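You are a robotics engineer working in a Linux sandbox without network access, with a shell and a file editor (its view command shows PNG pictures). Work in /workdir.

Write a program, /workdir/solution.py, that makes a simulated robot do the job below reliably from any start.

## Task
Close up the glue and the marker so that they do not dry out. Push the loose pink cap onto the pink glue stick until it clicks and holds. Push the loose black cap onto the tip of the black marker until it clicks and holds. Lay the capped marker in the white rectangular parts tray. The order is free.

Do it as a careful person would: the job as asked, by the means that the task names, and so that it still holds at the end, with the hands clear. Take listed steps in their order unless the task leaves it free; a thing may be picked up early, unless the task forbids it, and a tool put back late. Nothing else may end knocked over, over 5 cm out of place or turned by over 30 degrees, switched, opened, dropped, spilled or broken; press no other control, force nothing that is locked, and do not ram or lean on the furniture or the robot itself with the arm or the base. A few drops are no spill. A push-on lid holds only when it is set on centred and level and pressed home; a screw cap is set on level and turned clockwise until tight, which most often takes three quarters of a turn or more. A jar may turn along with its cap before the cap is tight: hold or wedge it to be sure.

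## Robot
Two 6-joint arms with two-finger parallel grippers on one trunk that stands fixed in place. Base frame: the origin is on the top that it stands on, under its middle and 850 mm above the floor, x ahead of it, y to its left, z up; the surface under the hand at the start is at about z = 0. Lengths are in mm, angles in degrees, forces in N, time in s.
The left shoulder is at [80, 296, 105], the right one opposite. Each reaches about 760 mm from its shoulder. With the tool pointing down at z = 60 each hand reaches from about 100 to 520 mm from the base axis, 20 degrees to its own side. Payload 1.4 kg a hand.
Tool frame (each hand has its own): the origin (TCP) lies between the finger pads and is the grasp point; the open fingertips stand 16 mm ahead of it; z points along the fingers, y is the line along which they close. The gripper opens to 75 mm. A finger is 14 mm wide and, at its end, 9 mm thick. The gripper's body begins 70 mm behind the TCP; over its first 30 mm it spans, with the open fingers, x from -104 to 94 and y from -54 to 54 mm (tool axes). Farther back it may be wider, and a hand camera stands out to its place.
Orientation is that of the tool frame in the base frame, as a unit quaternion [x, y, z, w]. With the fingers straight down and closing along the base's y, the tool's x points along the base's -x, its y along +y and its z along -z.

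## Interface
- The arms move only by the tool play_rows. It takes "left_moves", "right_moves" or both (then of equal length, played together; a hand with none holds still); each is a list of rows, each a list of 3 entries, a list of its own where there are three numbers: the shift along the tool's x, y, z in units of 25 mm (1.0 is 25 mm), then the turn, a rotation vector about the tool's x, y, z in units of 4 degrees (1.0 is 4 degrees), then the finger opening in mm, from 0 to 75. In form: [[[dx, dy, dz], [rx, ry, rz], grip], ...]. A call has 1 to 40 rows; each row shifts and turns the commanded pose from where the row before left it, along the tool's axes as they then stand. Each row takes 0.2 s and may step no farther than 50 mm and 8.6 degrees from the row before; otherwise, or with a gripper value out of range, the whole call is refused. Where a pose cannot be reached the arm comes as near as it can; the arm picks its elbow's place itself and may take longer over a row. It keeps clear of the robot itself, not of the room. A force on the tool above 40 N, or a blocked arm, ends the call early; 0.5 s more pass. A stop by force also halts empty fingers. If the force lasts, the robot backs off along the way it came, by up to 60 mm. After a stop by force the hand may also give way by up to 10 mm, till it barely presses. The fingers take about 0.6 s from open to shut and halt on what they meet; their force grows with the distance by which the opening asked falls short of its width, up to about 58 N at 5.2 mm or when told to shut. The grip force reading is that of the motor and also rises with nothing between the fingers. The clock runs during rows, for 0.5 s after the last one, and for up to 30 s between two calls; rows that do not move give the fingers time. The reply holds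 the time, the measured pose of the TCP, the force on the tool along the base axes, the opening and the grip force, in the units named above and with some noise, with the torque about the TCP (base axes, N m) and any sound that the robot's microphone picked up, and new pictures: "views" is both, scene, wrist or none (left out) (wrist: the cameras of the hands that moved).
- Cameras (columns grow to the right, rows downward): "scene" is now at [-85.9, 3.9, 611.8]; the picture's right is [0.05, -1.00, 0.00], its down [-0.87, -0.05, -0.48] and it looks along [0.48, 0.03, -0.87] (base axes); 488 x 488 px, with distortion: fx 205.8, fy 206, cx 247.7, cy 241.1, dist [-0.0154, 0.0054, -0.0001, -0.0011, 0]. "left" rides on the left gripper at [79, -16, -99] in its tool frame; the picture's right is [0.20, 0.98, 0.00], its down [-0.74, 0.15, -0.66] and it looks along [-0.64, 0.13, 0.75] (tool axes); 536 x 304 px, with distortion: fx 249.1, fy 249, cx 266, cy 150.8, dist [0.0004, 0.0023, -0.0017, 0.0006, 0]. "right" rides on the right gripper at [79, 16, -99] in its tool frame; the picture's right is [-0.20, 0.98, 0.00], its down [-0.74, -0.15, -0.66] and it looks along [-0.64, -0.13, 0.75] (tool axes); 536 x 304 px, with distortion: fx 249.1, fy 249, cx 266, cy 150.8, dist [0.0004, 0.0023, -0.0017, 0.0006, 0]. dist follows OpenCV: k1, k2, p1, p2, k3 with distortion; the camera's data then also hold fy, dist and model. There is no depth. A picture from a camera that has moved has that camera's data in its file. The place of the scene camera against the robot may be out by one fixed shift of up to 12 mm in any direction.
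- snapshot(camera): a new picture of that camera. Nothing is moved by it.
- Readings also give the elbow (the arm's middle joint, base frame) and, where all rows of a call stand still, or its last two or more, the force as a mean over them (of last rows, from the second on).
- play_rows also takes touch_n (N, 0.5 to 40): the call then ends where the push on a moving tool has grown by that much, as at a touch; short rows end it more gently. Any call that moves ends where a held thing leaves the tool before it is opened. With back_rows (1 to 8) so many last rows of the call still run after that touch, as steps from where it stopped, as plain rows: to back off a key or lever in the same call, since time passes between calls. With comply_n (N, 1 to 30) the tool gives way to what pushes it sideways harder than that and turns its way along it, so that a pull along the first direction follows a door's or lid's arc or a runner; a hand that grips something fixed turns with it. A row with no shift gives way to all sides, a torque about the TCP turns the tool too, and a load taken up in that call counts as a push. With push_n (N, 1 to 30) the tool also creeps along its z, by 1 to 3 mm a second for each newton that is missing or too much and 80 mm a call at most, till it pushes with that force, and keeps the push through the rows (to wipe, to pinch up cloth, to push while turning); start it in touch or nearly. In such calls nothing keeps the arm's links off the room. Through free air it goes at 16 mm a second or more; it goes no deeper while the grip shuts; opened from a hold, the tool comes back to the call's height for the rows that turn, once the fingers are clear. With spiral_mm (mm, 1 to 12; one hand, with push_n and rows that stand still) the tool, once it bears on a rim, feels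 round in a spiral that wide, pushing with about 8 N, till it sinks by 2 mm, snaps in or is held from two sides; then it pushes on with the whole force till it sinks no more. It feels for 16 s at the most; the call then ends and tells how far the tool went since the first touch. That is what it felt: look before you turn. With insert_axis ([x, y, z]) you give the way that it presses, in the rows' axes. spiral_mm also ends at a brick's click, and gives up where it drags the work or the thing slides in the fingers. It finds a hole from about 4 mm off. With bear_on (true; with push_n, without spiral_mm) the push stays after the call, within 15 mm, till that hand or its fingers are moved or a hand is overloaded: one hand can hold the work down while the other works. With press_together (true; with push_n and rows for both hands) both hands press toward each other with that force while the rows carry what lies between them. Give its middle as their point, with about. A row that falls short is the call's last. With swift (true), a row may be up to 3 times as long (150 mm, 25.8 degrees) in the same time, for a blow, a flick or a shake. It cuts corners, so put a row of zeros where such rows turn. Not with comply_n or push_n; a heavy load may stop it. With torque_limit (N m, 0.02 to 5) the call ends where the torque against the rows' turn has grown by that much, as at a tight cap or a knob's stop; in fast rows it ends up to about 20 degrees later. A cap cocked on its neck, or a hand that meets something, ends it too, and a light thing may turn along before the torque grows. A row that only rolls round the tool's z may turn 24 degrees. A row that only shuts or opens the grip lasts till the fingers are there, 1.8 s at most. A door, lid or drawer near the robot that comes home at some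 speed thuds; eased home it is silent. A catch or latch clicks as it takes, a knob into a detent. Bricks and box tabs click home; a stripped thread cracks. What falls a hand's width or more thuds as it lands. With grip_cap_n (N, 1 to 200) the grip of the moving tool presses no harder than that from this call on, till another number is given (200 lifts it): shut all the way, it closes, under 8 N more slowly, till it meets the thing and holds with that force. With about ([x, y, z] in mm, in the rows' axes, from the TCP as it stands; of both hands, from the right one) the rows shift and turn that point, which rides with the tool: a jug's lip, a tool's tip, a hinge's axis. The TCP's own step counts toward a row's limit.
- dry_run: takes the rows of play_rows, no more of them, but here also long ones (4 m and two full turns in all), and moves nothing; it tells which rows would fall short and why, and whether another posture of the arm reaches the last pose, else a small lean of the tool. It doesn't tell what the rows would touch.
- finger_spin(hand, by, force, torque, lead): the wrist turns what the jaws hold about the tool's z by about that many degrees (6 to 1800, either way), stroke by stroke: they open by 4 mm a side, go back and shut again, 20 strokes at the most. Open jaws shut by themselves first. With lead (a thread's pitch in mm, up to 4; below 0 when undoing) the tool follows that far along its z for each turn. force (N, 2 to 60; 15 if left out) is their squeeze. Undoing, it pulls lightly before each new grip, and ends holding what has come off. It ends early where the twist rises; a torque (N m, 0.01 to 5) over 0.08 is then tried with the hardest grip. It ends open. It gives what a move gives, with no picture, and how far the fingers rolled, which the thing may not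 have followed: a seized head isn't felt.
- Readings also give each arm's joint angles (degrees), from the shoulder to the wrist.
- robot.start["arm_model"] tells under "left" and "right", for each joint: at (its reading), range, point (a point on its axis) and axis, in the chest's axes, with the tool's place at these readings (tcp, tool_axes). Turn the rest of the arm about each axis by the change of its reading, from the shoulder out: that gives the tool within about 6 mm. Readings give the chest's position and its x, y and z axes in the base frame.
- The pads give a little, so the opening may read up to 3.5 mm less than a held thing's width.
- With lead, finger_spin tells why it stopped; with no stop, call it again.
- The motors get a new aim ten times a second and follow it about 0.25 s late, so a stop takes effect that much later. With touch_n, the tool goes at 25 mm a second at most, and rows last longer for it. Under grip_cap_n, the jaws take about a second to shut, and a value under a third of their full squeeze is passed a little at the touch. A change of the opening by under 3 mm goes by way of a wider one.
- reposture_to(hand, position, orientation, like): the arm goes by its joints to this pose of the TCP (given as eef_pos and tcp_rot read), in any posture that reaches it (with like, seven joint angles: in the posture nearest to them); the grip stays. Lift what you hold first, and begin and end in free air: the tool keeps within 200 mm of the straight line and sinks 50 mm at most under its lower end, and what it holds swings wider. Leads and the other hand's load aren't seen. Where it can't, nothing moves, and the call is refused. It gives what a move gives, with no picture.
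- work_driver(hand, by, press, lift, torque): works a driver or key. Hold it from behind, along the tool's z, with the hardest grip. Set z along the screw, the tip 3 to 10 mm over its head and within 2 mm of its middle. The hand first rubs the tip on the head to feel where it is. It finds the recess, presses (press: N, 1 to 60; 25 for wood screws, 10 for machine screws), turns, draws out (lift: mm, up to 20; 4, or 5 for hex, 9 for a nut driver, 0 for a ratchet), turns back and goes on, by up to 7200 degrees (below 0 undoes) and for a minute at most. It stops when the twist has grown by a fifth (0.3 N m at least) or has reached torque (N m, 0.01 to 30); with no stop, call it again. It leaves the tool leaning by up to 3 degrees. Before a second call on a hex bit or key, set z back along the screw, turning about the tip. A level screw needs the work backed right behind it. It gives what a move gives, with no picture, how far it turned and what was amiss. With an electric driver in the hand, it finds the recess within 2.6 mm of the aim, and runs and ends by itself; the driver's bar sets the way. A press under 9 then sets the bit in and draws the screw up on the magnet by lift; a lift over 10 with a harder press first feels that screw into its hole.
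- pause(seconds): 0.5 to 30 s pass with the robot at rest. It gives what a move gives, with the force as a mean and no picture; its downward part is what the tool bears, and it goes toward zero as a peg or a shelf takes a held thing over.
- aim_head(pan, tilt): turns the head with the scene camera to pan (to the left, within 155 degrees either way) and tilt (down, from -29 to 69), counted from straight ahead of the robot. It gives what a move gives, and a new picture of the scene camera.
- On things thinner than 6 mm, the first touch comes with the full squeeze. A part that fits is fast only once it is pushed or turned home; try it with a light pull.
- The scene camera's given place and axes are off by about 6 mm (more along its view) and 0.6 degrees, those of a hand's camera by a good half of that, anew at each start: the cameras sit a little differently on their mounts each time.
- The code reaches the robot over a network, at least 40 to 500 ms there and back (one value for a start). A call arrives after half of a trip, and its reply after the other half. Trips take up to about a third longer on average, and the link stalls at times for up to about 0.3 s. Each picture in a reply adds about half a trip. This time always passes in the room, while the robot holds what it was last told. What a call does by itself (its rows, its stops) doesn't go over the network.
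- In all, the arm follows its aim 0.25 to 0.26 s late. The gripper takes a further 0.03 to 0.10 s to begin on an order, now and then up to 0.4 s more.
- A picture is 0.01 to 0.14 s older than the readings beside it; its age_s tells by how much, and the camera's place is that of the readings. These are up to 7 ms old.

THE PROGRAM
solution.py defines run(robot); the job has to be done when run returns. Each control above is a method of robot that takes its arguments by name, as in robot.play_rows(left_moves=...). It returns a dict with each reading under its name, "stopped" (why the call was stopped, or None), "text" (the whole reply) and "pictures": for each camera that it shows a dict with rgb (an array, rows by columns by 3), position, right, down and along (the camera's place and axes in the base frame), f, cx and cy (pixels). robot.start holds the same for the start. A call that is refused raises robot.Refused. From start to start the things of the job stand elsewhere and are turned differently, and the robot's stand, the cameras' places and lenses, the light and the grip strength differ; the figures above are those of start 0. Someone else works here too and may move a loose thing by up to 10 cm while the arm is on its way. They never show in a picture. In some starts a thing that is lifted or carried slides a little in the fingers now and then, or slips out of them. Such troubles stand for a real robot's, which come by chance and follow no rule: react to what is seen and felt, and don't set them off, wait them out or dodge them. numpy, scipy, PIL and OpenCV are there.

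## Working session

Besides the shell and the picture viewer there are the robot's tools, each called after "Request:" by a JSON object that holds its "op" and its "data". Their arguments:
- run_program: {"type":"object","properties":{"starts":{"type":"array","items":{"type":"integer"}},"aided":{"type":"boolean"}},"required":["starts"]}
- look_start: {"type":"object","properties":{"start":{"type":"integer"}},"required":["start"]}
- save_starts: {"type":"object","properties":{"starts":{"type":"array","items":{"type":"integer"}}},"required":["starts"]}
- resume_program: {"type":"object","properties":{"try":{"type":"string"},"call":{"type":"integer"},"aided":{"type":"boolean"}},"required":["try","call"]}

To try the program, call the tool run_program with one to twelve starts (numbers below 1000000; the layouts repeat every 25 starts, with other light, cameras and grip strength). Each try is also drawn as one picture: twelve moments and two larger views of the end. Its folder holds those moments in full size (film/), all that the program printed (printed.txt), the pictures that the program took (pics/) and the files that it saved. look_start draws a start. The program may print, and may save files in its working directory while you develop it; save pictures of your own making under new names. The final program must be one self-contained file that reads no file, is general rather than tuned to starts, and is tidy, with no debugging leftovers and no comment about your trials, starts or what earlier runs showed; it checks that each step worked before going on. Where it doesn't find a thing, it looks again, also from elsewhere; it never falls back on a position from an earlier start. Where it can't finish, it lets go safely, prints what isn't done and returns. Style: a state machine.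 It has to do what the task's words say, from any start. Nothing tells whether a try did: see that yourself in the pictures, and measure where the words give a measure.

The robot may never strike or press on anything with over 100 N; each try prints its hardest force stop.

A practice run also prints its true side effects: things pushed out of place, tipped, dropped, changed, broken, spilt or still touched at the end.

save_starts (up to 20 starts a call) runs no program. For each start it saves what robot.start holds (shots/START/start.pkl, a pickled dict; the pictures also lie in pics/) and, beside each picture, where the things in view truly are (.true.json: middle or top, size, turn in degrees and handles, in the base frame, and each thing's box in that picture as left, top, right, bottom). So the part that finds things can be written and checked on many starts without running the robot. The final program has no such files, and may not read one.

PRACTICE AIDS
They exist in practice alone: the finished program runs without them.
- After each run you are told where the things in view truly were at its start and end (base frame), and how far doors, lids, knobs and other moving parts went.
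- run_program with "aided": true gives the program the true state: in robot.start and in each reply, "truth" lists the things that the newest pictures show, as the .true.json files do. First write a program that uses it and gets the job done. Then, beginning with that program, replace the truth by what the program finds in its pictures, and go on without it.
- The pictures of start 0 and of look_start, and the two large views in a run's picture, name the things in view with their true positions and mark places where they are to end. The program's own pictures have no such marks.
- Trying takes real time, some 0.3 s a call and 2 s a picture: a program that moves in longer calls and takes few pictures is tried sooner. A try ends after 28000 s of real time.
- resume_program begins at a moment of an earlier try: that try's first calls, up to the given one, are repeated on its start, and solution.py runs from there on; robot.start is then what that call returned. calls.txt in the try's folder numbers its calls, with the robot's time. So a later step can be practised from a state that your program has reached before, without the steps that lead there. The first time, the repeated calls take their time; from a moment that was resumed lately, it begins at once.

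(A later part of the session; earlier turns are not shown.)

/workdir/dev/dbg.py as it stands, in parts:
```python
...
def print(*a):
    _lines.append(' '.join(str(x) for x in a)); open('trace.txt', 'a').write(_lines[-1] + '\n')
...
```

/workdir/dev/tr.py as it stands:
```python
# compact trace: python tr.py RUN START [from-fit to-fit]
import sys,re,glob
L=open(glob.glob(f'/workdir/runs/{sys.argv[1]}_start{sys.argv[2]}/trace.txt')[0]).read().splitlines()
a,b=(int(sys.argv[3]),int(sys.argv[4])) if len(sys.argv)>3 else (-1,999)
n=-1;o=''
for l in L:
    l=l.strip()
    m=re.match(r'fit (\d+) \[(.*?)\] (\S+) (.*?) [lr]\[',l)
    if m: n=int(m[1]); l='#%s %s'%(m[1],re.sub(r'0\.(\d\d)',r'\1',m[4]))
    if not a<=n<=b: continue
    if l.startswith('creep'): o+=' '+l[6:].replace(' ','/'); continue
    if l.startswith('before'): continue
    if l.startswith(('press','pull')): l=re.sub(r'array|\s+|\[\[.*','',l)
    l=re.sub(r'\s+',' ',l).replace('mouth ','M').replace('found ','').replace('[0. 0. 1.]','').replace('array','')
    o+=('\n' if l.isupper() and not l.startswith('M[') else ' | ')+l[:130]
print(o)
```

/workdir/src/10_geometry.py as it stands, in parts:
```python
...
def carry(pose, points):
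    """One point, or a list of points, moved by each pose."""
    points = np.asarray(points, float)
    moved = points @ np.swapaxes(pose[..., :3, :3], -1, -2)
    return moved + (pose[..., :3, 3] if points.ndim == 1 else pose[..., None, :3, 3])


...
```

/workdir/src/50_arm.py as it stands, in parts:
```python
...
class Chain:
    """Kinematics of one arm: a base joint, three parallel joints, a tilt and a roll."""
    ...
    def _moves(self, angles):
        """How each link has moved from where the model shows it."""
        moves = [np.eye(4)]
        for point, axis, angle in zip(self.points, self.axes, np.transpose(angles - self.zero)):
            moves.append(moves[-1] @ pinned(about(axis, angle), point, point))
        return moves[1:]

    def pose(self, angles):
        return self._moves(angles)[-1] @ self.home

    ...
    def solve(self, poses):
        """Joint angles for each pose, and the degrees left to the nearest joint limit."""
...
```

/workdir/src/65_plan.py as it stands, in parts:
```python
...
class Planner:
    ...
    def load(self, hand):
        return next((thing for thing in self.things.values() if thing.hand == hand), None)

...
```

```bash
cd /workdir; python dev/tr.py 018 9; echo; python dev/tr.py 018 6
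```

```text
PREPARE | mount left 0.89 | mount right 0.89
SURVEY | scene [('tray', 1.03, [492.0, 123.0, 6.0], [0.0, 0.0, 1.0]), ('black cap', 1.01, [314.0, 245.0, 18.0], [0.0, 0.0, 1.0]), ('glue st
CHOOSE | plan [(0.97, 'marker', 'left'), (0.86, 'black cap', 'right')]
PICK | #0 l0:84/171 | #1 l0:84/170 | #2 l0:72/147 | #3 l0:90/115
CHOOSE | plan [(0.97, 'black cap', 'right')]
PICK | #4 r0:1.00/60 | #5 r0:1.00/60 | #6 r0:1.00/60 | #7 r0:1.00/32
CHOOSE
MEET | plan 0.44 [([297., -72., 87.]), ([192., -63., 118.])] | #8 l1:56/70 r0:97/31 r1:26/17 l0:00/0 | #9 l0:51/42 | #10 l0:53/48 | #11 l0:56/63 | #12 l0:58/65 | #13 l0:60/79 | #14 l0:81/105 | #15 l0:43/60 | #16 l0:49/74 | #17 l0:48/63 | #18 l1:82/105 r0:97/31 r1:35/25 l0:00/0 | M[124.8 22. 9. ] | #19 l1:81/103 r0:1.00/32 r1:82/47 l0:1.00/6 | M[150.5 12.4 2.3] | #20 l1:80/103 r0:1.00/32 r1:86/71 l0:93/25 | M[131.9 1.6 3. ]
SLIDE_ON | #21 l1:82/106 r0:1.00/32 r1:82/69 l0:96/26 | M[129.9 0.9 0.5] | #22 l1:80/97 r0:97/31 r1:87/72 l0:87/26 | M[123.5 0.3 0.2] 123.5/0.3 122.0/1.3 120.4/1.1 118.0/0.5 115.7/0.8 114.1/0.6 113.7/0.8 113.4/1.7 | #23 l1:86/96 r0:94/30 r1:75/55 l0:96/26 | M[114.2 2.7 0.2] 114.2/2.7 113.5/3.0 113.2/2.4 113.1/2.2 112.5/2.1 112.2/1.9 111.9/1.4 111.1/1.7 | #24 l1:71/85 r0:91/29 r1:84/61 l0:93/27 | M[114.8 3.1 1.6] | #25 l1:84/83 r0:94/30 r1:84/56 l0:81/25 | M[112.2 2.4 4.1] | #26 l1:80/90 r0:94/30 r1:81/59 l0:93/27 | M[115.7 1.5 1. ] | #27 l1:81/92 r0:97/31 r1:85/72 l0:92/22 | M[128.4 14.6 2.7] | #28 l1:80/97 r0:1.00/32 r1:82/68 l0:87/26 | M[124. 3.6 0.3] | #29 l1:81/99 r0:97/31 r1:83/69 l0:81/25 | M[121.7 0.1 0.6] 121.7/0.1 120.1/0.5 119.2/0.5 116.9/1.7 116.0/1.7 116.1/1.7 115.8/1.4 | #30 l1:83/97 r0:97/31 r1:80/61 l0:83/24 | M[116.3 2.9 0.9] | SLIDE_ON: the black cap does not go on
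RECOVER
SURVEY | scene [('tray', 1.14, [492.0, 123.0, 6.0], [0.0, 0.0, 1.0]), ('glue stick', 0.98, [309.0, 63.0, 44.0], [0.0, 0.0, 1.0]), ('pink ca
CHOOSE
MEET | plan 0.08 [([388., -61., 94.]), ([314., -97., 168.])] | MEET: there is no room to put on the black cap
RECOVER
SURVEY | scene [('tray', 1.14, [492.0, 123.0, 6.0], [0.0, 0.0, 1.0]), ('glue stick', 0.99, [309.0, 63.0, 44.0], [0.0, 0.0, 1.0]), ('pink ca
CHOOSE
MEET | plan 0.1 [([274., 32., 90.]), ([170., 35., 124.])] | MEET: there is no room to put on the black cap
RECOVER
SURVEY | scene [('tray', 1.14, [492.0, 123.0, 6.0], [0.0, 0.0, 1.0]), ('glue stick', 0.99, [309.0, 63.0, 44.0], [0.0, 0.0, 1.0]), ('pink ca
CHOOSE
MEET | plan 0.08 [([256., -25., 88.]), ([190., 17., 165.])] | MEET: there is no room to put on the black cap
RECOVER
SURVEY | scene [('tray', 1.14, [492.0, 123.0, 6.0], [0.0, 0.0, 1.0]), ('glue stick', 0.99, [309.0, 63.0, 44.0], [0.0, 0.0, 1.0]), ('pink ca
CHOOSE
MEET | plan 0.1 [([253., 7., 102.]), ([162., 6., 163.])] | MEET: there is no room to put on the black cap
RECOVER
SURVEY | scene [('tray', 1.14, [492.0, 123.0, 6.0], [0.0, 0.0, 1.0]), ('glue stick', 0.99, [309.0, 63.0, 44.0], [0.0, 0.0, 1.0]), ('pink ca
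CHOOSE
MEET | plan 0.08 [([306., -61., 84.]), ([206., -76., 129.])] | MEET: there is no room to put on the black cap
RECOVER
SURVEY | scene [('tray', 1.14, [492.0, 123.0, 6.0], [0.0, 0.0, 1.0]), ('glue stick', 0.99, [309.0, 63.0, 44.0], [0.0, 0.0, 1.0]), ('pink ca
CHOOSE
MEET | plan 0.1 [([293., 122., 88.]), ([190., 96., 115.])] | MEET: there is no room to put on the black cap
RECOVER
SURVEY | scene [('tray', 1.13, [492.0, 123.0, 6.0], [0.0, 0.0, 1.0]), ('glue stick', 0.99, [309.0, 63.0, 44.0], [0.0, 0.0, 1.0]), ('pink ca
CHOOSE
MEET | plan 0.1 [([253., 120., 89.]), ([148., 114., 120.])] | MEET: there is no room to put on the black cap | end State.GIVE_UP


PREPARE | mount left 0.86 | mount right 0.95
SURVEY | scene [('tray', 1.01, [552.0, 138.0, 6.0], [0.0, 0.0, 1.0]), ('black cap', 0.96, [325.0, 186.0, 18.0], [0.0, 0.0, 1.0]), ('glue st | scene [('tray', 1.01, [552.0, 138.0, 6.0], [0.0, 0.0, 1.0]), ('black cap', 0.96, [325.0, 186.0, 18.0], [0.0, 0.0, 1.0]), ('glue st | scene [('tray', 1.01, [552.0, 138.0, 6.0], [0.0, 0.0, 1.0]), ('black cap', 0.96, [325.0, 186.0, 18.0], [0.0, 0.0, 1.0]), ('glue st | left [('tray', 1.01, [552.0, 138.0, 6.0], [0.0, 0.0, 1.0]), ('black cap', 0.96, [325.0, 186.0, 18.0], [0.0, 0.0, 1.0]), ('glue sti | right [('tray', 1.01, [552.0, 138.0, 6.0], [0.0, 0.0, 1.0]), ('black cap', 0.96, [325.0, 186.0, 18.0], [0.0, 0.0, 1.0]), ('glue st
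CHOOSE | plan [(1.0, 'marker', 'left'), (1.0, 'black cap', 'right')]
PICK | #0 l0:86/174 | #1 l0:85/172 | #2 l0:73/149 | #3 l0:68/139 | #4 l0:86/101
CHOOSE | plan [(1.0, 'black cap', 'right')]
PICK | #5 r0:1.00/60 | #6 r0:1.00/60 | #7 r0:1.00/60 | #8 r0:95/57 | #9 r0:1.00/60 | #10 r0:1.00/30
CHOOSE
MEET | plan 0.75 [([263., 40., 94.]), ([173., 31., 154.])] | #11 l1:85/102 r0:1.00/29 r1:82/78 l0:00/0 | M[140.7 35.8 6. ] | #12 l1:86/103 r0:1.00/29 r1:87/73 l0:1.00/13 | M[142.8 2. 1.1]
SLIDE_ON | #13 l1:83/100 r0:1.00/29 r1:85/72 l0:1.00/21 | M[130.9 1.5 0.3] | #14 l1:83/100 r0:97/29 r1:79/67 l0:96/24 | M[122.8 0.6 0.4] 122.8/0.6 120.6/0.1 119.3/0.4 116.8/1.7 114.2/0.9 112.6/1.3 | #15 l1:84/81 r0:1.00/31 r1:85/58 l0:72/21 | M[112.3 1. 2.9] 112.3/1.0 110.2/1.1 110.2/0.8 109.9/1.3 109.7/0.3 108.6/0.2 108.0/0.3 107.9/0.6 107.6/0.1 107.4/0.4 106.7/0.5 | #16 l1:89/74 r0:97/29 r1:90/57 l0:74/23 | M[108.3 2. 0.8] | #17 l1:80/86 r0:1.00/30 r1:89/67 l0:75/21 | M[113.9 3. 3.8] | #18 l1:83/101 r0:1.00/29 r1:90/78 l0:1.00/24 | M[124.5 1.4 0.7] 124.5/1.4 122.2/0.4 120.1/1.6 119.3/1.1 116.6/1.1 114.8/0.5 113.0/0.3 | #19 l1:79/85 r0:97/28 r1:76/58 l0:72/21 | M[113.3 1.8 1.4] 113.3/1.8 110.9/1.8 111.0/0.5 109.4/0.8 107.9/1.2 107.4/0.6 107.1/0.3 107.1/0.6 107.0/0.5 | #20 l1:88/73 r0:1.00/29 r1:94/58 l0:71/22 | M[108. 1.6 0.3] | #21 l1:80/87 r0:93/27 r1:83/69 l0:82/23 | M[115.2 2.8 3.1] | #22 l1:84/102 r0:97/28 r1:89/75 l0:1.00/24 | M[123.2 1.6 1.1] | #23 l1:83/100 r0:1.00/29 r1:90/77 l0:1.00/24 | M[124. 0.7 0.6] 124.0/0.7 121.6/0.9 120.1/2.4 117.9/0.6 117.5/1.1 114.1/0.6 112.5/0.9 | #24 l1:81/83 r0:94/29 r1:79/58 l0:69/20 | M[112. 1.4 2.3] 112.0/1.4 109.5/1.0 109.5/0.7 108.3/0.7 107.7/1.0 107.7/0.7 107.3/0.1 107.2/0.2 | #25 l1:87/72 r0:1.00/29 r1:87/55 l0:75/24 | M[108.2 1.4 0.4] | #26 l1:81/89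 r0:93/27 r1:79/67 l0:79/22 | M[114.6 3. 2.3] | #27 l1:83/100 r0:97/28 r1:89/77 l0:1.00/24 | M[124.2 0.2 0.9] 124.2/0.2 121.3/1.0 120.1/0.4 118.3/0.9 115.9/0.3 114.9/0.5 113.2/0.1 | #28 l1:81/88 r0:93/28 r1:85/64 l0:72/21 | M[114. 1.2 0.3] 114.0/1.2 111.9/0.5 110.1/0.5 108.2/0.5 107.6/0.2 107.6/0.2 107.1/0.2 107.3/0.1 | #29 l1:88/73 r0:1.00/28 r1:88/49 l0:77/24 | M[108. 1.5 1.1] | #30 l1:81/90 r0:93/27 r1:84/70 l0:79/22 | M[115.2 2.2 2. ] | #31 l1:83/101 r0:1.00/28 r1:86/74 l0:1.00/24 | M[124.5 0.7 0.9] 124.5/0.7 122.8/0.9 120.8/0.3 119.3/0.5 117.6/0.8 114.9/0.7 113.2/0.5 | #32 l1:80/85 r0:97/28 r1:81/60 l0:75/21 | M[113.5 1.3 2. ] 113.5/1.3 111.7/1.6 109.9/0.7 107.8/0.4 107.6/0.4 107.4/0.7 107.2/0.2 107.1/0.4 | #33 l1:89/74 r0:1.00/29 r1:89/55 l0:74/23 | M[107.9 1.5 0.6] | SLIDE_ON: the black cap does not go on
RECOVER
SURVEY | scene [('tray', 1.12, [555.0, 138.0, 6.0], [0.0, 0.0, 1.0]), ('glue stick', 0.83, [307.0, -34.0, 44.0], [0.0, 0.0, 1.0]), ('pink c
CHOOSE
MEET | plan 0.79 [([333., -12., 118.]), ([234., -15., 163.])] | #34 l1:84/101 r0:1.00/29 r1:67/56 l0:00/0 | M[135.4 28.3 6.7] | #35 l1:84/101 r0:1.00/29 r1:84/74 l0:00/0 | M[149.2 8.7 2.6] | #36 l1:85/103 r0:1.00/30 r1:83/71 l0:1.00/20 | M[131.9 3.8 1.4]
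SLIDE_ON | #37 l1:84/102 r0:1.00/29 r1:85/73 l0:1.00/21 | M[131.6 0.9 0.7] | #38 l1:83/101 r0:97/28 r1:84/71 l0:1.00/24 | M[123.6 0.4 0.3] 123.6/0.4 122.0/0.8 119.6/0.3 118.3/0.6 116.0/0.8 113.7/0.8 111.5/0.4 | #39 l1:84/85 r0:90/28 r1:81/56 l0:72/21 | M[111.5 1.7 4.1] 111.5/1.7 110.2/2.0 109.5/1.3 110.1/0.7 109.2/0.4 108.1/0.5 107.5/0.8 106.8/0.2 106.4/0.3 | #40 l1:90/75 r0:97/29 r1:89/57 l0:77/24 | M[108.3 2. 1.1] | #41 l1:82/91 r0:87/26 r1:77/66 l0:81/22 | M[115.7 3. 3.6] | #42 l1:81/96 r0:1.00/29 r1:87/76 l0:1.00/24 | M[125.1 0.3 1.2] 125.1/0.3 122.9/1.2 121.3/0.4 119.8/1.0 118.1/0.8 116.1/1.6 113.0/0.3 | #43 l1:81/87 r0:90/26 r1:76/56 l0:72/21 | M[112.9 0.5 0.8] 112.9/0.5 111.0/1.7 111.2/0.8 109.7/1.0 108.6/1.4 109.3/0.2 108.3/0.7 107.4/0.9 105.2/1.1 102.8/1.0 | #44 l1:90/70 r0:1.00/28 r1:80/49 l0:73/24 | M[102.3 0.5 2.2] 102.3/0.5 99.3/0.6 97.9/0.4 | #45 l1:91/64 r0:1.00/28 r1:80/44 l0:73/24 | M[98.9 0.3 0.7]
PRESS | press5False[([2.1,-2.6,1.4]),([2.9,-0.8,-0.5])] | press9False[([3.1,-3.7,0.7]),([2.7,-1.8,-0.5])] | ! 414.4 None ['heard: snap'] | press13True[([4.5,-5.,1.4]),([2.3,-3.,1.4])] | #46 l1:94/62 r0:96/23 r1:86/50 l0:67/18 | M[92.8 0.3 0.4] | pull[([0.2,1.,0.2]),([5.1,1.3,-3.])]
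HAND_OVER
CHOOSE
LAY | plan 0.93 [548. 126. 27.] | #47 l1:95/105 l0:95/155 | #48 l1:95/105 l0:84/109 | #49 l1:95/105 l0:84/109 | #50 l1:95/105 l0:84/109 | #51 l1:95/105 l0:86/111 | #52 l0:72/138 l1:93/192
CHOOSE | plan [(1.0, 'pink cap', 'right')]
PICK | #53 r0:00/0 | #54 r0:00/0 | #55 r0:00/0 | #56 r0:00/0 | #57 r0:00/0 | #58 r0:00/0 | PICK: the pink cap is not where it was expected
RECOVER
SURVEY | scene [('tray', 0.89, [552.0, 138.0, 6.0], [0.0, 0.0, 1.0]), ('capped marker', 0.86, [566.0, 141.0, 8.0], [-0.6, -0.8, -0.0]), ('g | scene [('tray', 0.89, [552.0, 138.0, 6.0], [0.0, 0.0, 1.0]), ('capped marker', 0.86, [566.0, 141.0, 8.0], [-0.6, -0.8, -0.0]), ('g | scene [('tray', 0.89, [552.0, 138.0, 6.0], [0.0, 0.0, 1.0]), ('capped marker', 0.86, [566.0, 141.0, 8.0], [-0.6, -0.8, -0.0]), ('g | left [('tray', 0.89, [552.0, 138.0, 6.0], [0.0, 0.0, 1.0]), ('capped marker', 0.86, [566.0, 141.0, 8.0], [-0.6, -0.8, -0.0]), ('gl | right [('tray', 0.89, [552.0, 138.0, 6.0], [0.0, 0.0, 1.0]), ('capped marker', 0.86, [566.0, 141.0, 8.0], [-0.6, -0.8, -0.0]), ('g
CHOOSE | plan [(1.0, 'pink cap', 'right')]
PICK | #59 r0:50/38 | #60 r0:50/38 | #61 r0:64/49 | #62 r0:64/49 | #63 r0:49/37 | #64 r0:75/57 | #65 r0:58/44 | #66 r0:58/44 | #67 r0:51/39 | #68 r0:71/54 | #69 r0:64/49 | #70 r0:74/56 | #71 r0:62/47 | #72 r0:70/53 | #73 r0:94/45
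CHOOSE
MEET | plan 1.0 [([245., 39., 140.]), ([304., -36., 165.])] | #74 r0:86/42 l1:71/120 r1:79/85 l0:82/37 | M[122.8 25.9 2.8]
SLIDE_ON | #75 r0:90/43 l1:87/148 r1:87/90 l0:89/41 | M[100.1 2. 0.2] | #76 r0:90/44 l1:89/153 r1:89/93 l0:85/39 | M[93.4 0.3 1.8] 93.4/0.3 93.0/1.4 91.7/0.7 | #77 r0:88/43 l1:88/151 r1:89/94 l0:89/42 | M[92.7 1.7 0.6] 92.7/1.7 89.9/1.1 89.9/2.1 89.6/1.1 89.5/2.5 89.4/1.2 89.0/0.3 88.6/1.0 88.6/3.6 88.3/1.0 87.9/1.1 79.8/8.6 | #78 r0:79/38 l1:85/111 r1:84/95 l0:96/43 | M[77.1 0.7 8.2] 77.1/0.7 72.3/2.4 70.1/1.4 | #79 r0:98/48 l1:88/107 r1:95/100 l0:93/41 | M[68.8 0.3 0.9]
PRESS | press5False[([1.7,3.6,1.6])] | ! 640.7 None ['heard: snap'] | press9True[([0.5,2.4,-0.1])] | #80 r0:98/48 l1:84/105 r1:92/96 l0:93/40 | M[67.2 0.2 0.4] | pull[([1.8,2.8,3.4])]
HAND_OVER
CHOOSE
RECOVER
SURVEY | scene [('tray', 0.89, [552.0, 138.0, 6.0], [0.0, 0.0, 1.0]), ('capped marker', 0.86, [566.0, 141.0, 8.0], [-0.6, -0.8, -0.0]), ('c
CHOOSE | end State.DONE
```

```bash
cd /workdir; cat > dev/t30.py <<'E'
import pickle,sys,numpy as np
np.set_printoptions(precision=1,suppress=True,linewidth=200)
L=pickle.load(open(f'/workdir/runs/{sys.argv[1]}/log.pkl','rb'))
for r,c,p in L[int(sys.argv[2]):int(sys.argv[3]) if len(sys.argv)>3 else None]:
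    print(r['time_s'],p,r['stopped'])
    for h in p: print('   ',h,r[h+'_eef_pos'],c[h][:3,3],r[h+'_joint angles'])
    print('   ',[l for l in r['text'].split('\n') if 'reach' in l or 'short' in l])
E
python dev/t30.py 018_start4 -10
```

```text
203.8 ['right'] None
    right [210.1, -116.1, 112.1] [ 208.6 -113.3  114.2] [59.4, -11.3, 0.0, 117.4, 68.1, 116.4, 76.6]
    []
221.1 ['right'] None
    right [158.7, 42.2, 162.2] [157.3  42.6 162.7] [76.0, 2.3, 0.0, 95.6, 54.4, 98.4, 15.1]
    []
227.0 ['left'] None
    left [83.5, 186.1, 254.9] [ 83.5 186.1 254.9] [35.0, -61.9, 0.0, 113.6, 78.1, 65.7, 16.4]
    ["left hand out of reach, approached as far as the arm can: row 15 (row 15: the arm can't take that pose from this posture; short by 6.0 mm and 2.0 degrees)"]
230.1 ['left'] None
    left [69.3, 196.0, 254.4] [ 69.3 196.  254.4] [29.4, -60.2, 0.0, 110.1, 86.3, 63.0, 15.8]
    ['left hand out of reach, approached as far as the arm can: row 2 (row 2: joint 4 at its end (1 is at the shoulder); short by 17.0 mm and 7.0 degrees)']
233.2 ['left'] None
    left [66.6, 197.7, 255.0] [ 66.6 197.7 255. ] [29.7, -59.9, 0.0, 109.3, 87.5, 63.6, 16.8]
    ['left hand out of reach, approached as far as the arm can: row 1 (row 1: joint 4 at its end (1 is at the shoulder); short by 12.0 mm and 5.0 degrees)']
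236.1 ['left'] None
    left [64.4, 201.0, 254.0] [ 64.4 201.  254. ] [35.8, -60.1, 0.0, 109.2, 87.0, 68.0, 22.4]
    ['left hand out of reach, approached as far as the arm can: row 1 (row 1: joint 4 at its end (1 is at the shoulder); short by 13.0 mm and 5.0 degrees)']
239.0 ['left'] None
    left [62.7, 203.1, 254.1] [ 62.7 203.1 254.1] [38.5, -60.0, 0.0, 108.8, 87.4, 70.0, 24.8]
    ['left hand out of reach, approached as far as the arm can: row 1 (row 1: joint 4 at its end (1 is at the shoulder); short by 16.0 mm and 5.0 degrees)']
242.1 ['left'] None
    left [61.6, 204.5, 254.5] [ 61.6 204.5 254.5] [38.6, -59.9, 0.0, 108.4, 88.0, 70.2, 24.8]
    ['left hand out of reach, approached as far as the arm can: row 1 (row 1: joint 4 at its end (1 is at the shoulder); short by 16.0 mm and 6.0 degrees)']
244.9 ['left'] None
    left [60.2, 207.5, 253.4] [ 60.2 207.5 253.4] [45.4, -59.9, 0.0, 108.4, 87.7, 74.8, 30.4]
    ['left hand out of reach, approached as far as the arm can: row 1 (row 1: joint 4 at its end (1 is at the shoulder); short by 17.0 mm and 6.0 degrees)']
247.4 ['left'] None
    left [59.8, 208.4, 253.0] [ 59.8 208.4 253. ] [47.6, -60.1, 0.0, 108.4, 87.7, 76.5, 32.7]
    ['left hand out of reach, approached as far as the arm can: row 1 (row 1: joint 4 at its end (1 is at the shoulder); short by 19.0 mm and 6.0 degrees)']
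```

View /workdir/runs/018_start4/film.png

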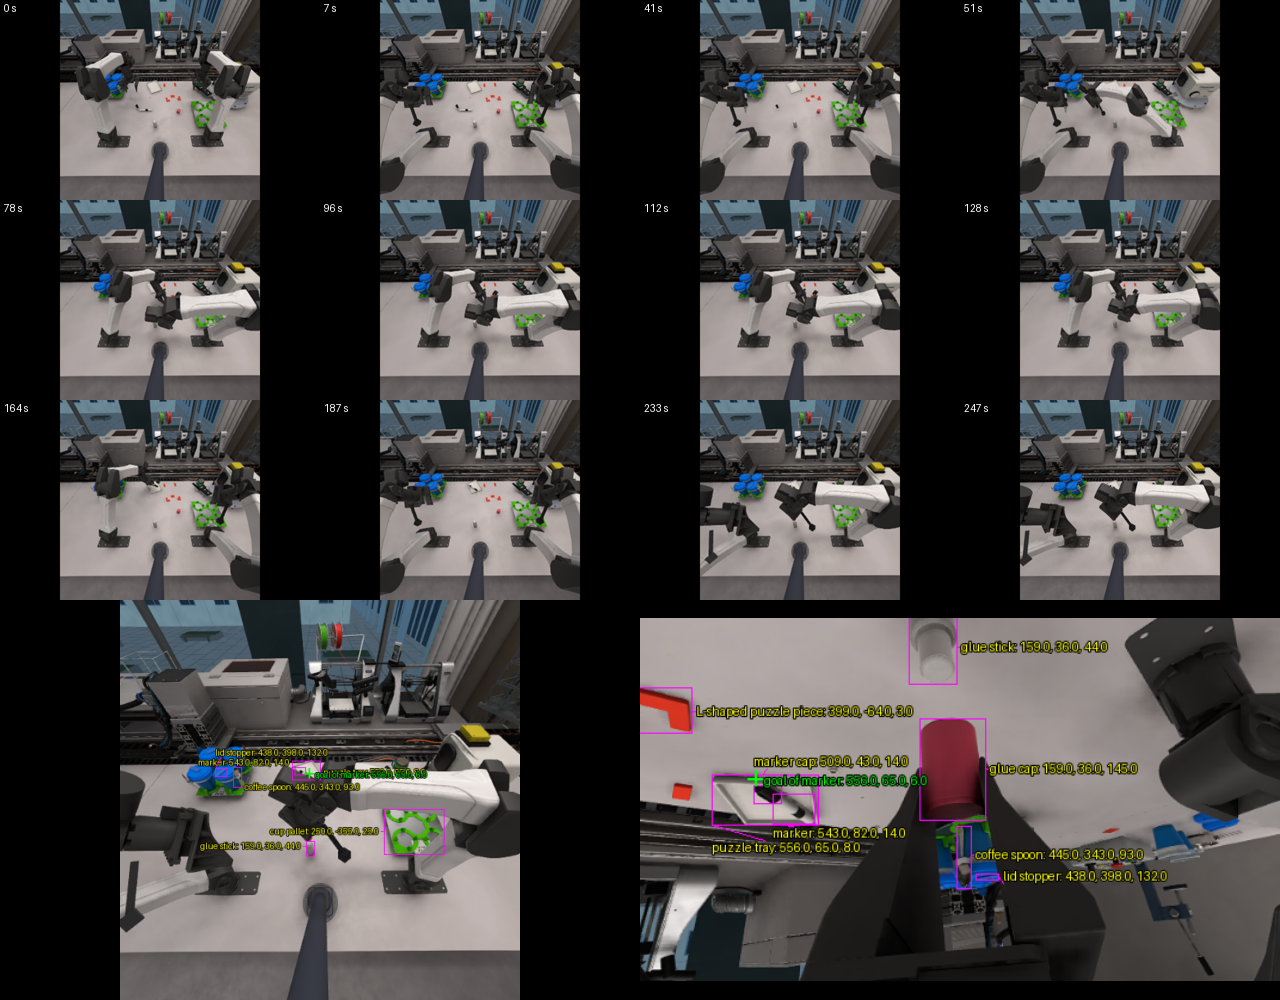

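```bash
cd /workdir; cat dev/sim.py; cat dev/t12.py; cat dev/ed.py; sed -n 118,130p src/40_find.py >/dev/null; ls dev; cat > dev/t31.py <<'E'
import pickle,sys,numpy as np,glob
exec(''.join(open(f).read() for f in sorted(glob.glob('/workdir/src/*.py'))))
np.set_printoptions(precision=1,suppress=True,linewidth=200)
st=pickle.load(open('/workdir/shots/4/start.pkl','rb'))
ch=Chain(st['arm_model']['left'],np.array(st['chest position']))
print(ch.points,ch.axes,ch.zero,ch.range)
L=pickle.load(open(f'/workdir/runs/018_start4/log.pkl','rb'))
for r,c,p in L[-9:]:
    a=np.delete(r['left_joint angles'],2)
    m=ch._moves(a)
    pts=[carry(mm,pp) for mm,pp in zip(m,ch.points)]
    print(a,ch.solve(ch.pose(a)),pts[3]-ch.base,pts[4]-ch.base)
E
python dev/t31.py
```

```text
from tools import *
class FakeRobot:
    def __init__(s,start): s.start=start
NAMES={GLUE:'glue stick',GLUE_CAP:'glue cap',MARKER:'marker',MARKER_CAP:'marker cap',TRAY:'puzzle tray'}
def setpose(rig,h,T,op=None):
    rig.reply=dict(rig.reply); rig.reply[h+'_eef_pos']=T[:3,3]; rig.reply[h+'_tcp_rot']=Rotation.from_matrix(T[:3,:3]).as_quat(); rig.command[h]=T
    if op is not None: rig.reply[h+'_opening']=op
def world(k):
    s=pickle.load(open(f'/workdir/shots/{k}/start.pkl','rb')); rig=Rig(FakeRobot(s))
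    for h in HANDS: rig.mounts[h]=mkview(s,h).mount
    T={x['name']:x for x in json.load(open(f'/workdir/shots/{k}/pics/000_scene.true.json'))['things']}
    m=np.array(T['marker']['centre']); things={MARKER:lying(MARKER,m,90.)}
    things[MARKER_CAP]=Thing(MARKER_CAP,offset((m+(30,62,0))*(1,1,0))); things[GLUE_CAP]=Thing(GLUE_CAP,offset((m+(-20,-269,0))*(1,1,0)))
    things[GLUE]=Thing(GLUE,offset(np.array(T['glue stick']['centre'])*(1,1,0)))
    P=Planner(rig,things); v=View(s['pictures']['scene'])
    arms=[P.arm(h,rig.tool(h)) for h in HANDS]
    hid=np.any([v.covered(a,LINK+15)|v.covered(b,14) for a,b in arms],axis=0)
    S=Sight(v,hid,[c.base for c in rig.chains.values()]); things[TRAY]=S.find(TRAY)[0][1]; P.clutter.update(S,things.values())
    return rig,things,P,S,T
from sim import *
def desc(rig,h,T):
    z=T[:3,2]; y=T[:3,1]
    return f"({T[0,3]:.0f},{T[1,3]:.0f},{T[2,3]:.0f}) j{rig.chains[h].solve(T)[0][0].round().astype(int)}"
def hold(things,sh,h,T):
    t=Thing(sh,inverse(T)@things[sh].pose); things[sh]=Thing(sh,axis_frame(t.axis,t.point(0),-Z),h)
V=len(sys.argv)>3
for k in range(int(sys.argv[1]),int(sys.argv[2])):
    rig,things,P,S,T=world(k); t0=time.time()
    park={h:frame(attitude(10*SIDE[h],35),(220,330*SIDE[h],190)) for h in HANDS}
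    for h in HANDS: setpose(rig,h,park[h])
    o=f'{k:2d}'
    def go(h,G):
        global o
        t1=time.time(); r=P.route(h,G); o+=' ' + ('X' if r is None else ('~' if time.time()-t1>.25 else '-')); setpose(rig,h,G)
    def take(sh,h):
        global o
        p=P.grasp(things[sh],h); o+=f' | {p.margin:.2f}'
        if V: o+=desc(rig,h,p.pose)
        go(h,p.pose@LOOK); hold(things,sh,h,p.pose); setpose(rig,h,p.pose@LOOK,2*sh.radius); go(h,park[h]) if h=="left" else None
    take(MARKER,'left'); take(MARKER_CAP,'right')
    p=P.meeting(MARKER_CLOSURE); o+=f' | J {p.margin:.2f}'
    if V: o+=''.join(desc(rig,h,p.pose[h]) for h in HANDS)
    go("right",p.pose["right"]); go("left",p.pose["left"])
    things[CLOSED_MARKER]=Thing(CLOSED_MARKER,things.pop(MARKER).pose,'left'); del things[MARKER_CAP]
    setpose(rig,'right',p.pose['right'],37); go('right',park['right'])
    p=P.laying('left'); o+=f' | L {p.margin:.2f}'
    if V: o+=desc(rig,'left',p.pose)
    go('left',p.pose@LOOK); t=things[CLOSED_MARKER]; things[CLOSED_MARKER]=Thing(t.shape,p.pose@t.pose); setpose(rig,'left',p.pose@LOOK,75); go('left',park['left'])
    take(GLUE_CAP,'right')
    p=P.meeting(GLUE_CLOSURE); o+=f' | G {p.margin:.2f}'
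    if V: o+=''.join(desc(rig,h,p.pose[h]) for h in HANDS)
    go('right',p.pose['right']); go('left',p.pose['left'])
    print(o,round(time.time()-t0),flush=True)
def sub(f,a,b,n=1):
    f='/workdir/'+f; s=open(f).read(); assert s.count(a)>=1,(f,a); assert n==0 or s.count(a)==n,(f,a,s.count(a)); open(f,'w').write(s.replace(a,b))
def cut(f,a,b,new):
    f='/workdir/'+f; s=open(f).read(); i=s.index(a); j=s.index(b,i) if b else len(s); open(f,'w').write(s[:i]+new+s[j:])
a2.py
base.py
bench.pkl
bench.py
build.py
cam.py
dbg.py
dims.py
e1.py
e2.py
e3.py
e4.py
e5.py
e6.py
e7.py
e_tmp.py
ed.py
fing.py
fing2.py
kin.py
mont.py
rf.py
sim.py
t1.py
t10.py
t11.py
t12.py
t13.py
t14.py
t15.py
t2.py
t20.py
t21.py
t22.py
t23.py
t24.py
t25.py
t26.py
t27.py
t3.py
t30.py
t4.py
t5.py
t6.py
t7.py
t8.py
t9.py
tools.py
tr.py
zf.py
[[ 59.9 300.1  64. ]
 [ 79.4 295.9 104.9]
 [186.8 272.8 345. ]
 [431.9 220.1 372.2]
 [470.9 211.7 298.4]
 [432.5 219.8 262.9]] [[ 0.   0.  -1. ]
 [ 0.2  1.   0. ]
 [ 0.2  1.   0. ]
 [ 0.2  1.   0. ]
 [ 1.  -0.2  0. ]
 [-0.   0.   1. ]] [12.1 24.6 73.  82.1 89.7 11.8] [[-148.  173.]
 [ -88.  118.]
 [   2.  175.]
 [ -88.   88.]
 [   2.  178.]
 [-118.  118.]]
[-10.3 -43.7 120.1  68.4  89.7  -0.1] (array([[-10.3, -43.7, 120.1,  68.4,  89.7,  -0.1]]), array([19.6])) [ 60.5  11.  411.8] [134.3  24.4 374.1]
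[ 35.  -61.9 113.6  78.1  65.7  16.4] (array([[-146. ,  -42.6,  115.5,  157. ,  115. , -164.3]]), array([-69.])) [-47.5  33.2 428.2] [ 19.8 -13.9 411.2]
[ 29.4 -60.2 110.1  86.3  63.   15.8] (array([[-150.7,  -40.8,  112.2,  152.4,  117.1, -164.3]]), array([-64.4])) [-52.7  29.7 439.9] [ 16.8  -9.5 413.8]
[ 29.7 -59.9 109.3  87.5  63.6  16.8] (array([[-150.4,  -40.3,  111.4,  152. ,  116.5, -163.3]]), array([-64.])) [-53.5  30.5 442.4] [ 15.5  -8.9 415.3]
[ 35.8 -60.1 109.2  87.   68.   22.4] (array([[-144.3,  -40. ,  111.4,  152.6,  112.1, -157.7]]), array([-64.6])) [-51.2  36.9 442.3] [ 13.5  -9.8 416.4]
[ 38.5 -60.  108.8  87.4  70.   24.8] (array([[-141.6,  -39.7,  111. ,  152.5,  110.1, -155.3]]), array([-64.5])) [-50.1  39.8 443.5] [ 12.3  -9.9 417.4]
[ 38.6 -59.9 108.4  88.   70.2  24.8] (array([[-141.5,  -39.4,  110.6,  152.3,  109.8, -155.3]]), array([-64.3])) [-50.6  40.4 444.6] [ 11.6  -9.3 418.1]
[ 45.4 -59.9 108.4  87.7  74.8  30.4] (array([[-134.7,  -39.4,  110.6,  152.6,  105.2, -149.7]]), array([-64.6])) [-45.5  46.1 444.6] [ 10.5 -10.7 418.6]
[ 47.6 -60.1 108.4  87.7  76.5  32.7] (array([[-132.5,  -39.3,  110.7,  152.6,  103.5, -147.4]]), array([-64.6])) [-44.5  48.7 444.3] [  9.3 -10.3 418.5]
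```

```bash
cd /workdir; cat dev/rf.py; cat dev/zf.py; cat dev/mont.py; cat runs/018_start9/printed.txt | cut -c1-600; grep -n "fit 2[2-9]\|fit 30" runs/018_start9/trace.txt | cut -c1-220
```

```text
# refit: python rf.py RUN n n n [d=doubt]  -> /tmp/a.png
from tools import *
run=glob.glob(f'/workdir/runs/{sys.argv[1]}*')[0]; k={}; ims=[]
for a in sys.argv[2:]:
    if a=="full": k["full"]=1; continue
    if a.startswith('d='): k['doubt']=float(a[2:]); continue
    d=loadfit(f'{run}/fit{int(a):03d}.pkl'); F=refit(d,**k)
    o=' '.join('%s%d:%.2f/%d'%(h[0],t,s,F.count[h,t]) for (h,t),s in F.support.items())+' '+' '.join('%s%s'%(h[0],e.round(1)) for h,e in F.errors.items())
    if len(F.views)==2: c,b=F.placed[:2]; o+=f' mouth {carry(inverse(b.pose),c.point(0)).round(1)} {angle_between(c.axis,b.axis):.1f}'
    print(a,o)
    for v in range(len(F.views)):
        im=drawfit(F,v,*((1,(536,304)) if k.get("full") else (2,(230,200)))); cv2.putText(im,f'{a} {F.views[v].hand}',(3,14),0,.5,(0,255,255)); ims.append(im)
while len(ims)%3 and len(ims)>3: ims.append(0*ims[0])
cv2.imwrite('/tmp/a.png',np.vstack([np.hstack(ims[i:i+3]) for i in range(0,len(ims),3)]))
# zoom on a fit: python zf.py RUN n:hand:u:v ... -> /tmp/a.png (raw above, fit below)
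from tools import *
run=glob.glob(f'/workdir/runs/{sys.argv[1]}*')[0]; ims=[]
for a in sys.argv[2:]:
    n,h,t,z=a.split(':'); d=loadfit(f'{run}/fit{int(n):03d}.pkl'); F=refit(d); v=[x.hand[0] for x in F.views].index(h); view=F.views[v]
    c=view.project(F.placed[int(t)].point(float(z)),F._eye(F.tools,v)); S=(64,120); s=6
    im=zoom(view,c,S,s)
    for (vv,t),(points,edges,normals,w) in F.found.items():
        if vv!=v or not len(points): continue
        px=view.project(carry(F.placed[t].pose,points),F._eye(F.tools,v)); good=(np.abs(((px-edges)*normals).sum(1))<.8)&(w>.2)
        for p,g in zip(px,good): cv2.circle(im,tuple(int(round(x)) for x in (p-c+(np.array(S)-1)/2+.5)*s-.5),1,(0,255,0) if g else (255,0,0),-1)
    ims.append(im)
cv2.imwrite('/tmp/a.png',np.hstack(ims))
import sys, cv2, numpy as np, glob
def mont(files, out, cols=3, s=1.0, crop=None):
    ims=[]
    for f in files:
        im=cv2.imread(f) if isinstance(f,str) else f
        if crop: im=im[crop[1]:crop[3],crop[0]:crop[2]]
        im=cv2.resize(im,None,fx=s,fy=s,interpolation=cv2.INTER_CUBIC)
        if isinstance(f,str): cv2.putText(im,f.split('/')[-1][:-4],(3,14),0,0.5,(0,255,255),1)
        ims.append(im)
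    H=max(i.shape[0] for i in ims); W=max(i.shape[1] for i in ims)
    ims=[cv2.copyMakeBorder(i,0,H-i.shape[0],0,W-i.shape[1],cv2.BORDER_CONSTANT) for i in ims]
    while len(ims)%cols: ims.append(np.zeros_like(ims[0]))
    cv2.imwrite(out,np.vstack([np.hstack(ims[i:i+cols]) for i in range(0,len(ims),cols)]))
if __name__=='__main__':
    mont(sys.argv[4:], sys.argv[1], int(sys.argv[2]), float(sys.argv[3]))
SLIDE_ON: the black cap does not go on | MEET: there is no room to put on the black cap | MEET: there is no room to put on the black cap | MEET: there is no room to put on the black cap | MEET: there is no room to put on the black cap | MEET: there is no room to put on the black cap | MEET: there is no room to put on the black cap | MEET: there is no room to put on the black cap | end State.GIVE_UP
42:  fit 22 ['black cap', 'marker'] 4 l1:0.80/97 r0:0.97/31 r1:0.87/72 l0:0.87/26 l[ 5.   3.9 -2.3 -0.4 -0.  -1. ] r[-5.  -3.9  2.3  0.2 -0.2  0.7] 1.2s
52:  fit 23 ['black cap', 'marker'] 4 l1:0.86/96 r0:0.94/30 r1:0.75/55 l0:0.96/26 l[ 5.8  4.2 -2.7 -0.8 -0.5 -0.9] r[-5.8 -4.2  2.7  0.7  0.3  0.6] 0.9s
62:  fit 24 ['black cap', 'marker'] 4 l1:0.71/85 r0:0.91/29 r1:0.84/61 l0:0.93/27 l[ 7.9  4.1 -3.1 -0.3 -0.7 -0.9] r[-7.9 -4.1  3.1  0.2  0.5  0.5] 1.1s
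64:  fit 25 ['black cap', 'marker'] 4 l1:0.84/83 r0:0.94/30 r1:0.84/56 l0:0.81/25 l[ 7.1  4.  -2.6 -0.5  0.2 -1.1] r[-7.1 -4.   2.6  0.3 -0.3  0.8] 0.8s
66:  fit 26 ['black cap', 'marker'] 4 l1:0.80/90 r0:0.94/30 r1:0.81/59 l0:0.93/27 l[ 6.5  4.6 -1.4 -0.6 -0.8 -1. ] r[-6.5 -4.6  1.4  0.4  0.8  0.6] 1.1s
68:  fit 27 ['black cap', 'marker'] 4 l1:0.81/92 r0:0.97/31 r1:0.85/72 l0:0.92/22 l[ 5.7  2.8 -2.2 -0.  -0.1 -1.2] r[-5.7 -2.8  2.2 -0.2 -0.   0.9] 1.8s
70:  fit 28 ['black cap', 'marker'] 4 l1:0.80/97 r0:1.00/32 r1:0.82/68 l0:0.87/26 l[ 5.6  3.3 -2.7  0.7 -0.2 -1.3] r[-5.6 -3.3  2.7 -0.9  0.   1. ] 1.2s
72:  fit 29 ['black cap', 'marker'] 4 l1:0.81/99 r0:0.97/31 r1:0.83/69 l0:0.81/25 l[ 5.3  3.6 -2.3 -0.4 -0.1 -0.9] r[-5.3 -3.6  2.3  0.3 -0.   0.6] 1.3s
81:  fit 30 ['black cap', 'marker'] 4 l1:0.83/97 r0:0.97/31 r1:0.80/61 l0:0.83/24 l[ 6.1  4.1 -2.4 -0.8 -0.7 -0.9] r[-6.1 -4.1  2.4  0.6  0.5  0.6] 1.3s
```

View /workdir/runs/018_start9/film.png

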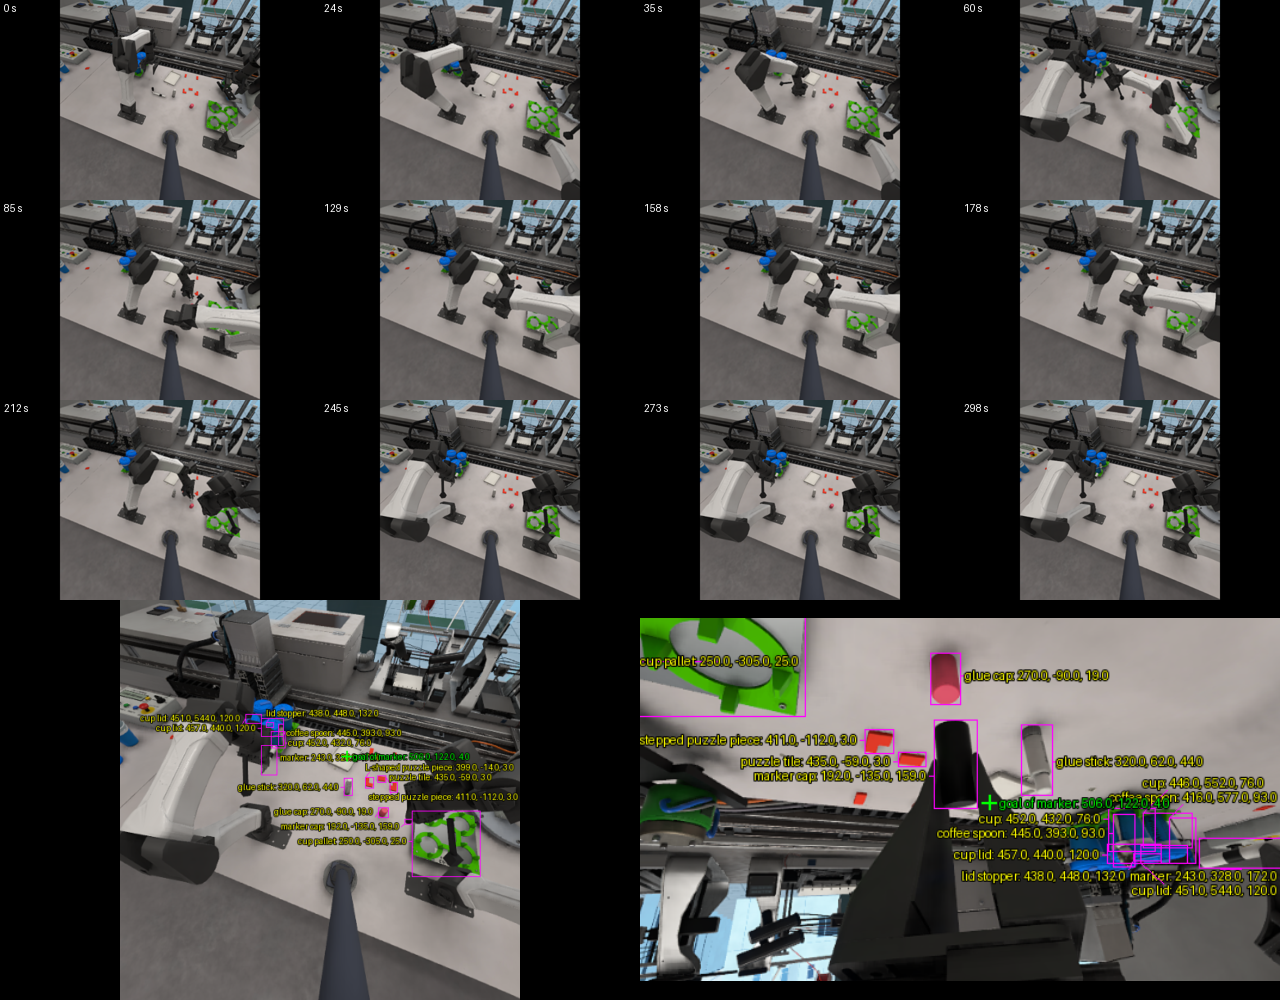

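```bash
cd /workdir/dev; python rf.py 018_start9 full 22 24 27; cat t20.py; cat tools.py | head -40
```

```text
22 l1:0.80/97 r0:0.97/31 r1:0.87/72 l0:0.87/26 l[ 5.   3.9 -2.3 -0.4 -0.  -1. ] r[-5.  -3.9  2.3  0.2 -0.2  0.7] mouth [  0.2   0.1 123.5] 0.2
24 l1:0.71/85 r0:0.91/29 r1:0.84/61 l0:0.93/27 l[ 7.9  4.1 -3.1 -0.3 -0.7 -0.9] r[-7.9 -4.1  3.1  0.2  0.5  0.5] mouth [ -3.   -0.8 114.8] 1.6
27 l1:0.81/92 r0:0.97/31 r1:0.85/72 l0:0.92/22 l[ 5.7  2.8 -2.2 -0.  -0.1 -1.2] r[-5.7 -2.8  2.2 -0.2 -0.   0.9] mouth [ 14.    3.9 128.4] 2.7
from tools import *
run=sys.argv[1]; hand=sys.argv[2]
st=pickle.load(open('/workdir/shots/%s/start.pkl'%run.split('start')[1],'rb'))
ch=Chain(st['arm_model'][hand],np.array(st['chest position'],float))
L=pickle.load(open(f'/workdir/runs/{run}/log.pkl','rb'))
prev=None
for i,(r,cmd,hs) in enumerate(L):
    t=tool_of(r,hand)
    qc=ch.solve(cmd[hand])[0][0]; q=ch.solve(t)[0][0]
    if prev is not None and hand in hs:
        print(i,'dq',np.array2string(q-prev[0],precision=2,formatter={'float':lambda v:'%6.2f'%v}),'lag',np.array2string(qc-q,formatter={'float':lambda v:'%6.2f'%v}),(cmd[hand]-t)[:3,3].round(1))
    prev=(q,qc)
import sys, glob, pickle, json, time
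sys.path.insert(0, '/workdir/dev')
from mont import mont
src = ''.join(open(f).read() for f in sorted(glob.glob('/workdir/src/*.py')))
exec(compile(src, 'sol', 'exec'))
np.set_printoptions(precision=2, suppress=True, linewidth=170)
def tool_of(r, h): return frame(Rotation.from_quat(r[h+'_tcp_rot']).as_matrix(), r[h+'_eef_pos'])
def mkview(r, h, mount=None): return View(r['pictures'][h], h, tool_of(r, h), mount, r[h+'_opening'])
def truth(r, name):
    for th in r.get('truth', []):
        if th['name'] == name: return th
def drawfit(F, v, s=3, size=None, gamma=0.8):
    view = F.views[v]; allp = []
    for (vv, t), (points, edges, normals, w) in F.found.items():
        if vv != v or not len(points): continue
        px = view.project(carry(F.placed[t].pose, points), F._eye(F.tools, v))
        good = (np.abs(((px-edges)*normals).sum(1)) < 1.1) & (w > .2)
        allp += list(zip(px, good))
    P = np.array([a[0] for a in allp]) if allp else np.array([[268, 152.]])
    c = (P.min(0)+P.max(0))/2 if size != (536,304) else np.array([268,152.])
    wh = np.array(size if size else np.ptp(P, axis=0)+30).astype(int)
    o = np.round(c-wh/2).astype(int)
    im = cv2.copyMakeBorder((255*(view.rgb[..., ::-1]/255)**gamma).astype(np.uint8), 300, 300, 300, 300, 0)[o[1]+300:o[1]+300+wh[1], o[0]+300:o[0]+300+wh[0]]
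    im = cv2.resize(im, None, fx=s, fy=s, interpolation=cv2.INTER_CUBIC)
    for p, g in allp:
        cv2.circle(im, tuple(int(round(a)) for a in (p-o+.5)*s-.5), 1, (0, 255, 0) if g else (255, 0, 0), -1)
    return im
SHAPES={s.name:s for s in (GLUE,GLUE_CAP,MARKER,MARKER_CAP,CLOSED_GLUE,CLOSED_MARKER,TRAY)}
def loadfit(f):
    d=pickle.load(open(f,'rb'))
    mk=lambda l:[Thing(SHAPES[n],p,h) for n,p,h in l]
    d['views']=[View(v,v['hand'],v['tool'],v['mount'],v['opening']) for v in d['views']]
    for k in ('things','out','others'): d[k]=mk(d[k])
    return d
def refit(d,**k): return Fit(d['views'],d['things'],k.get('doubt',d['doubt']),d['errors'],d['others'])
def zoom(view,centre,size,s=6,lo=None,hi=None):
    im=cv2.getRectSubPix(view.rgb,tuple(size),tuple(map(float,centre)))[...,::-1]
    lo=np.percentile(im,2) if lo is None else lo; hi=np.percentile(im,99.8) if hi is None else hi
    return cv2.resize(((im-lo)/(hi-lo)*255).clip(0,255).astype(np.uint8),None,fx=s,fy=s,interpolation=cv2.INTER_CUBIC)
```

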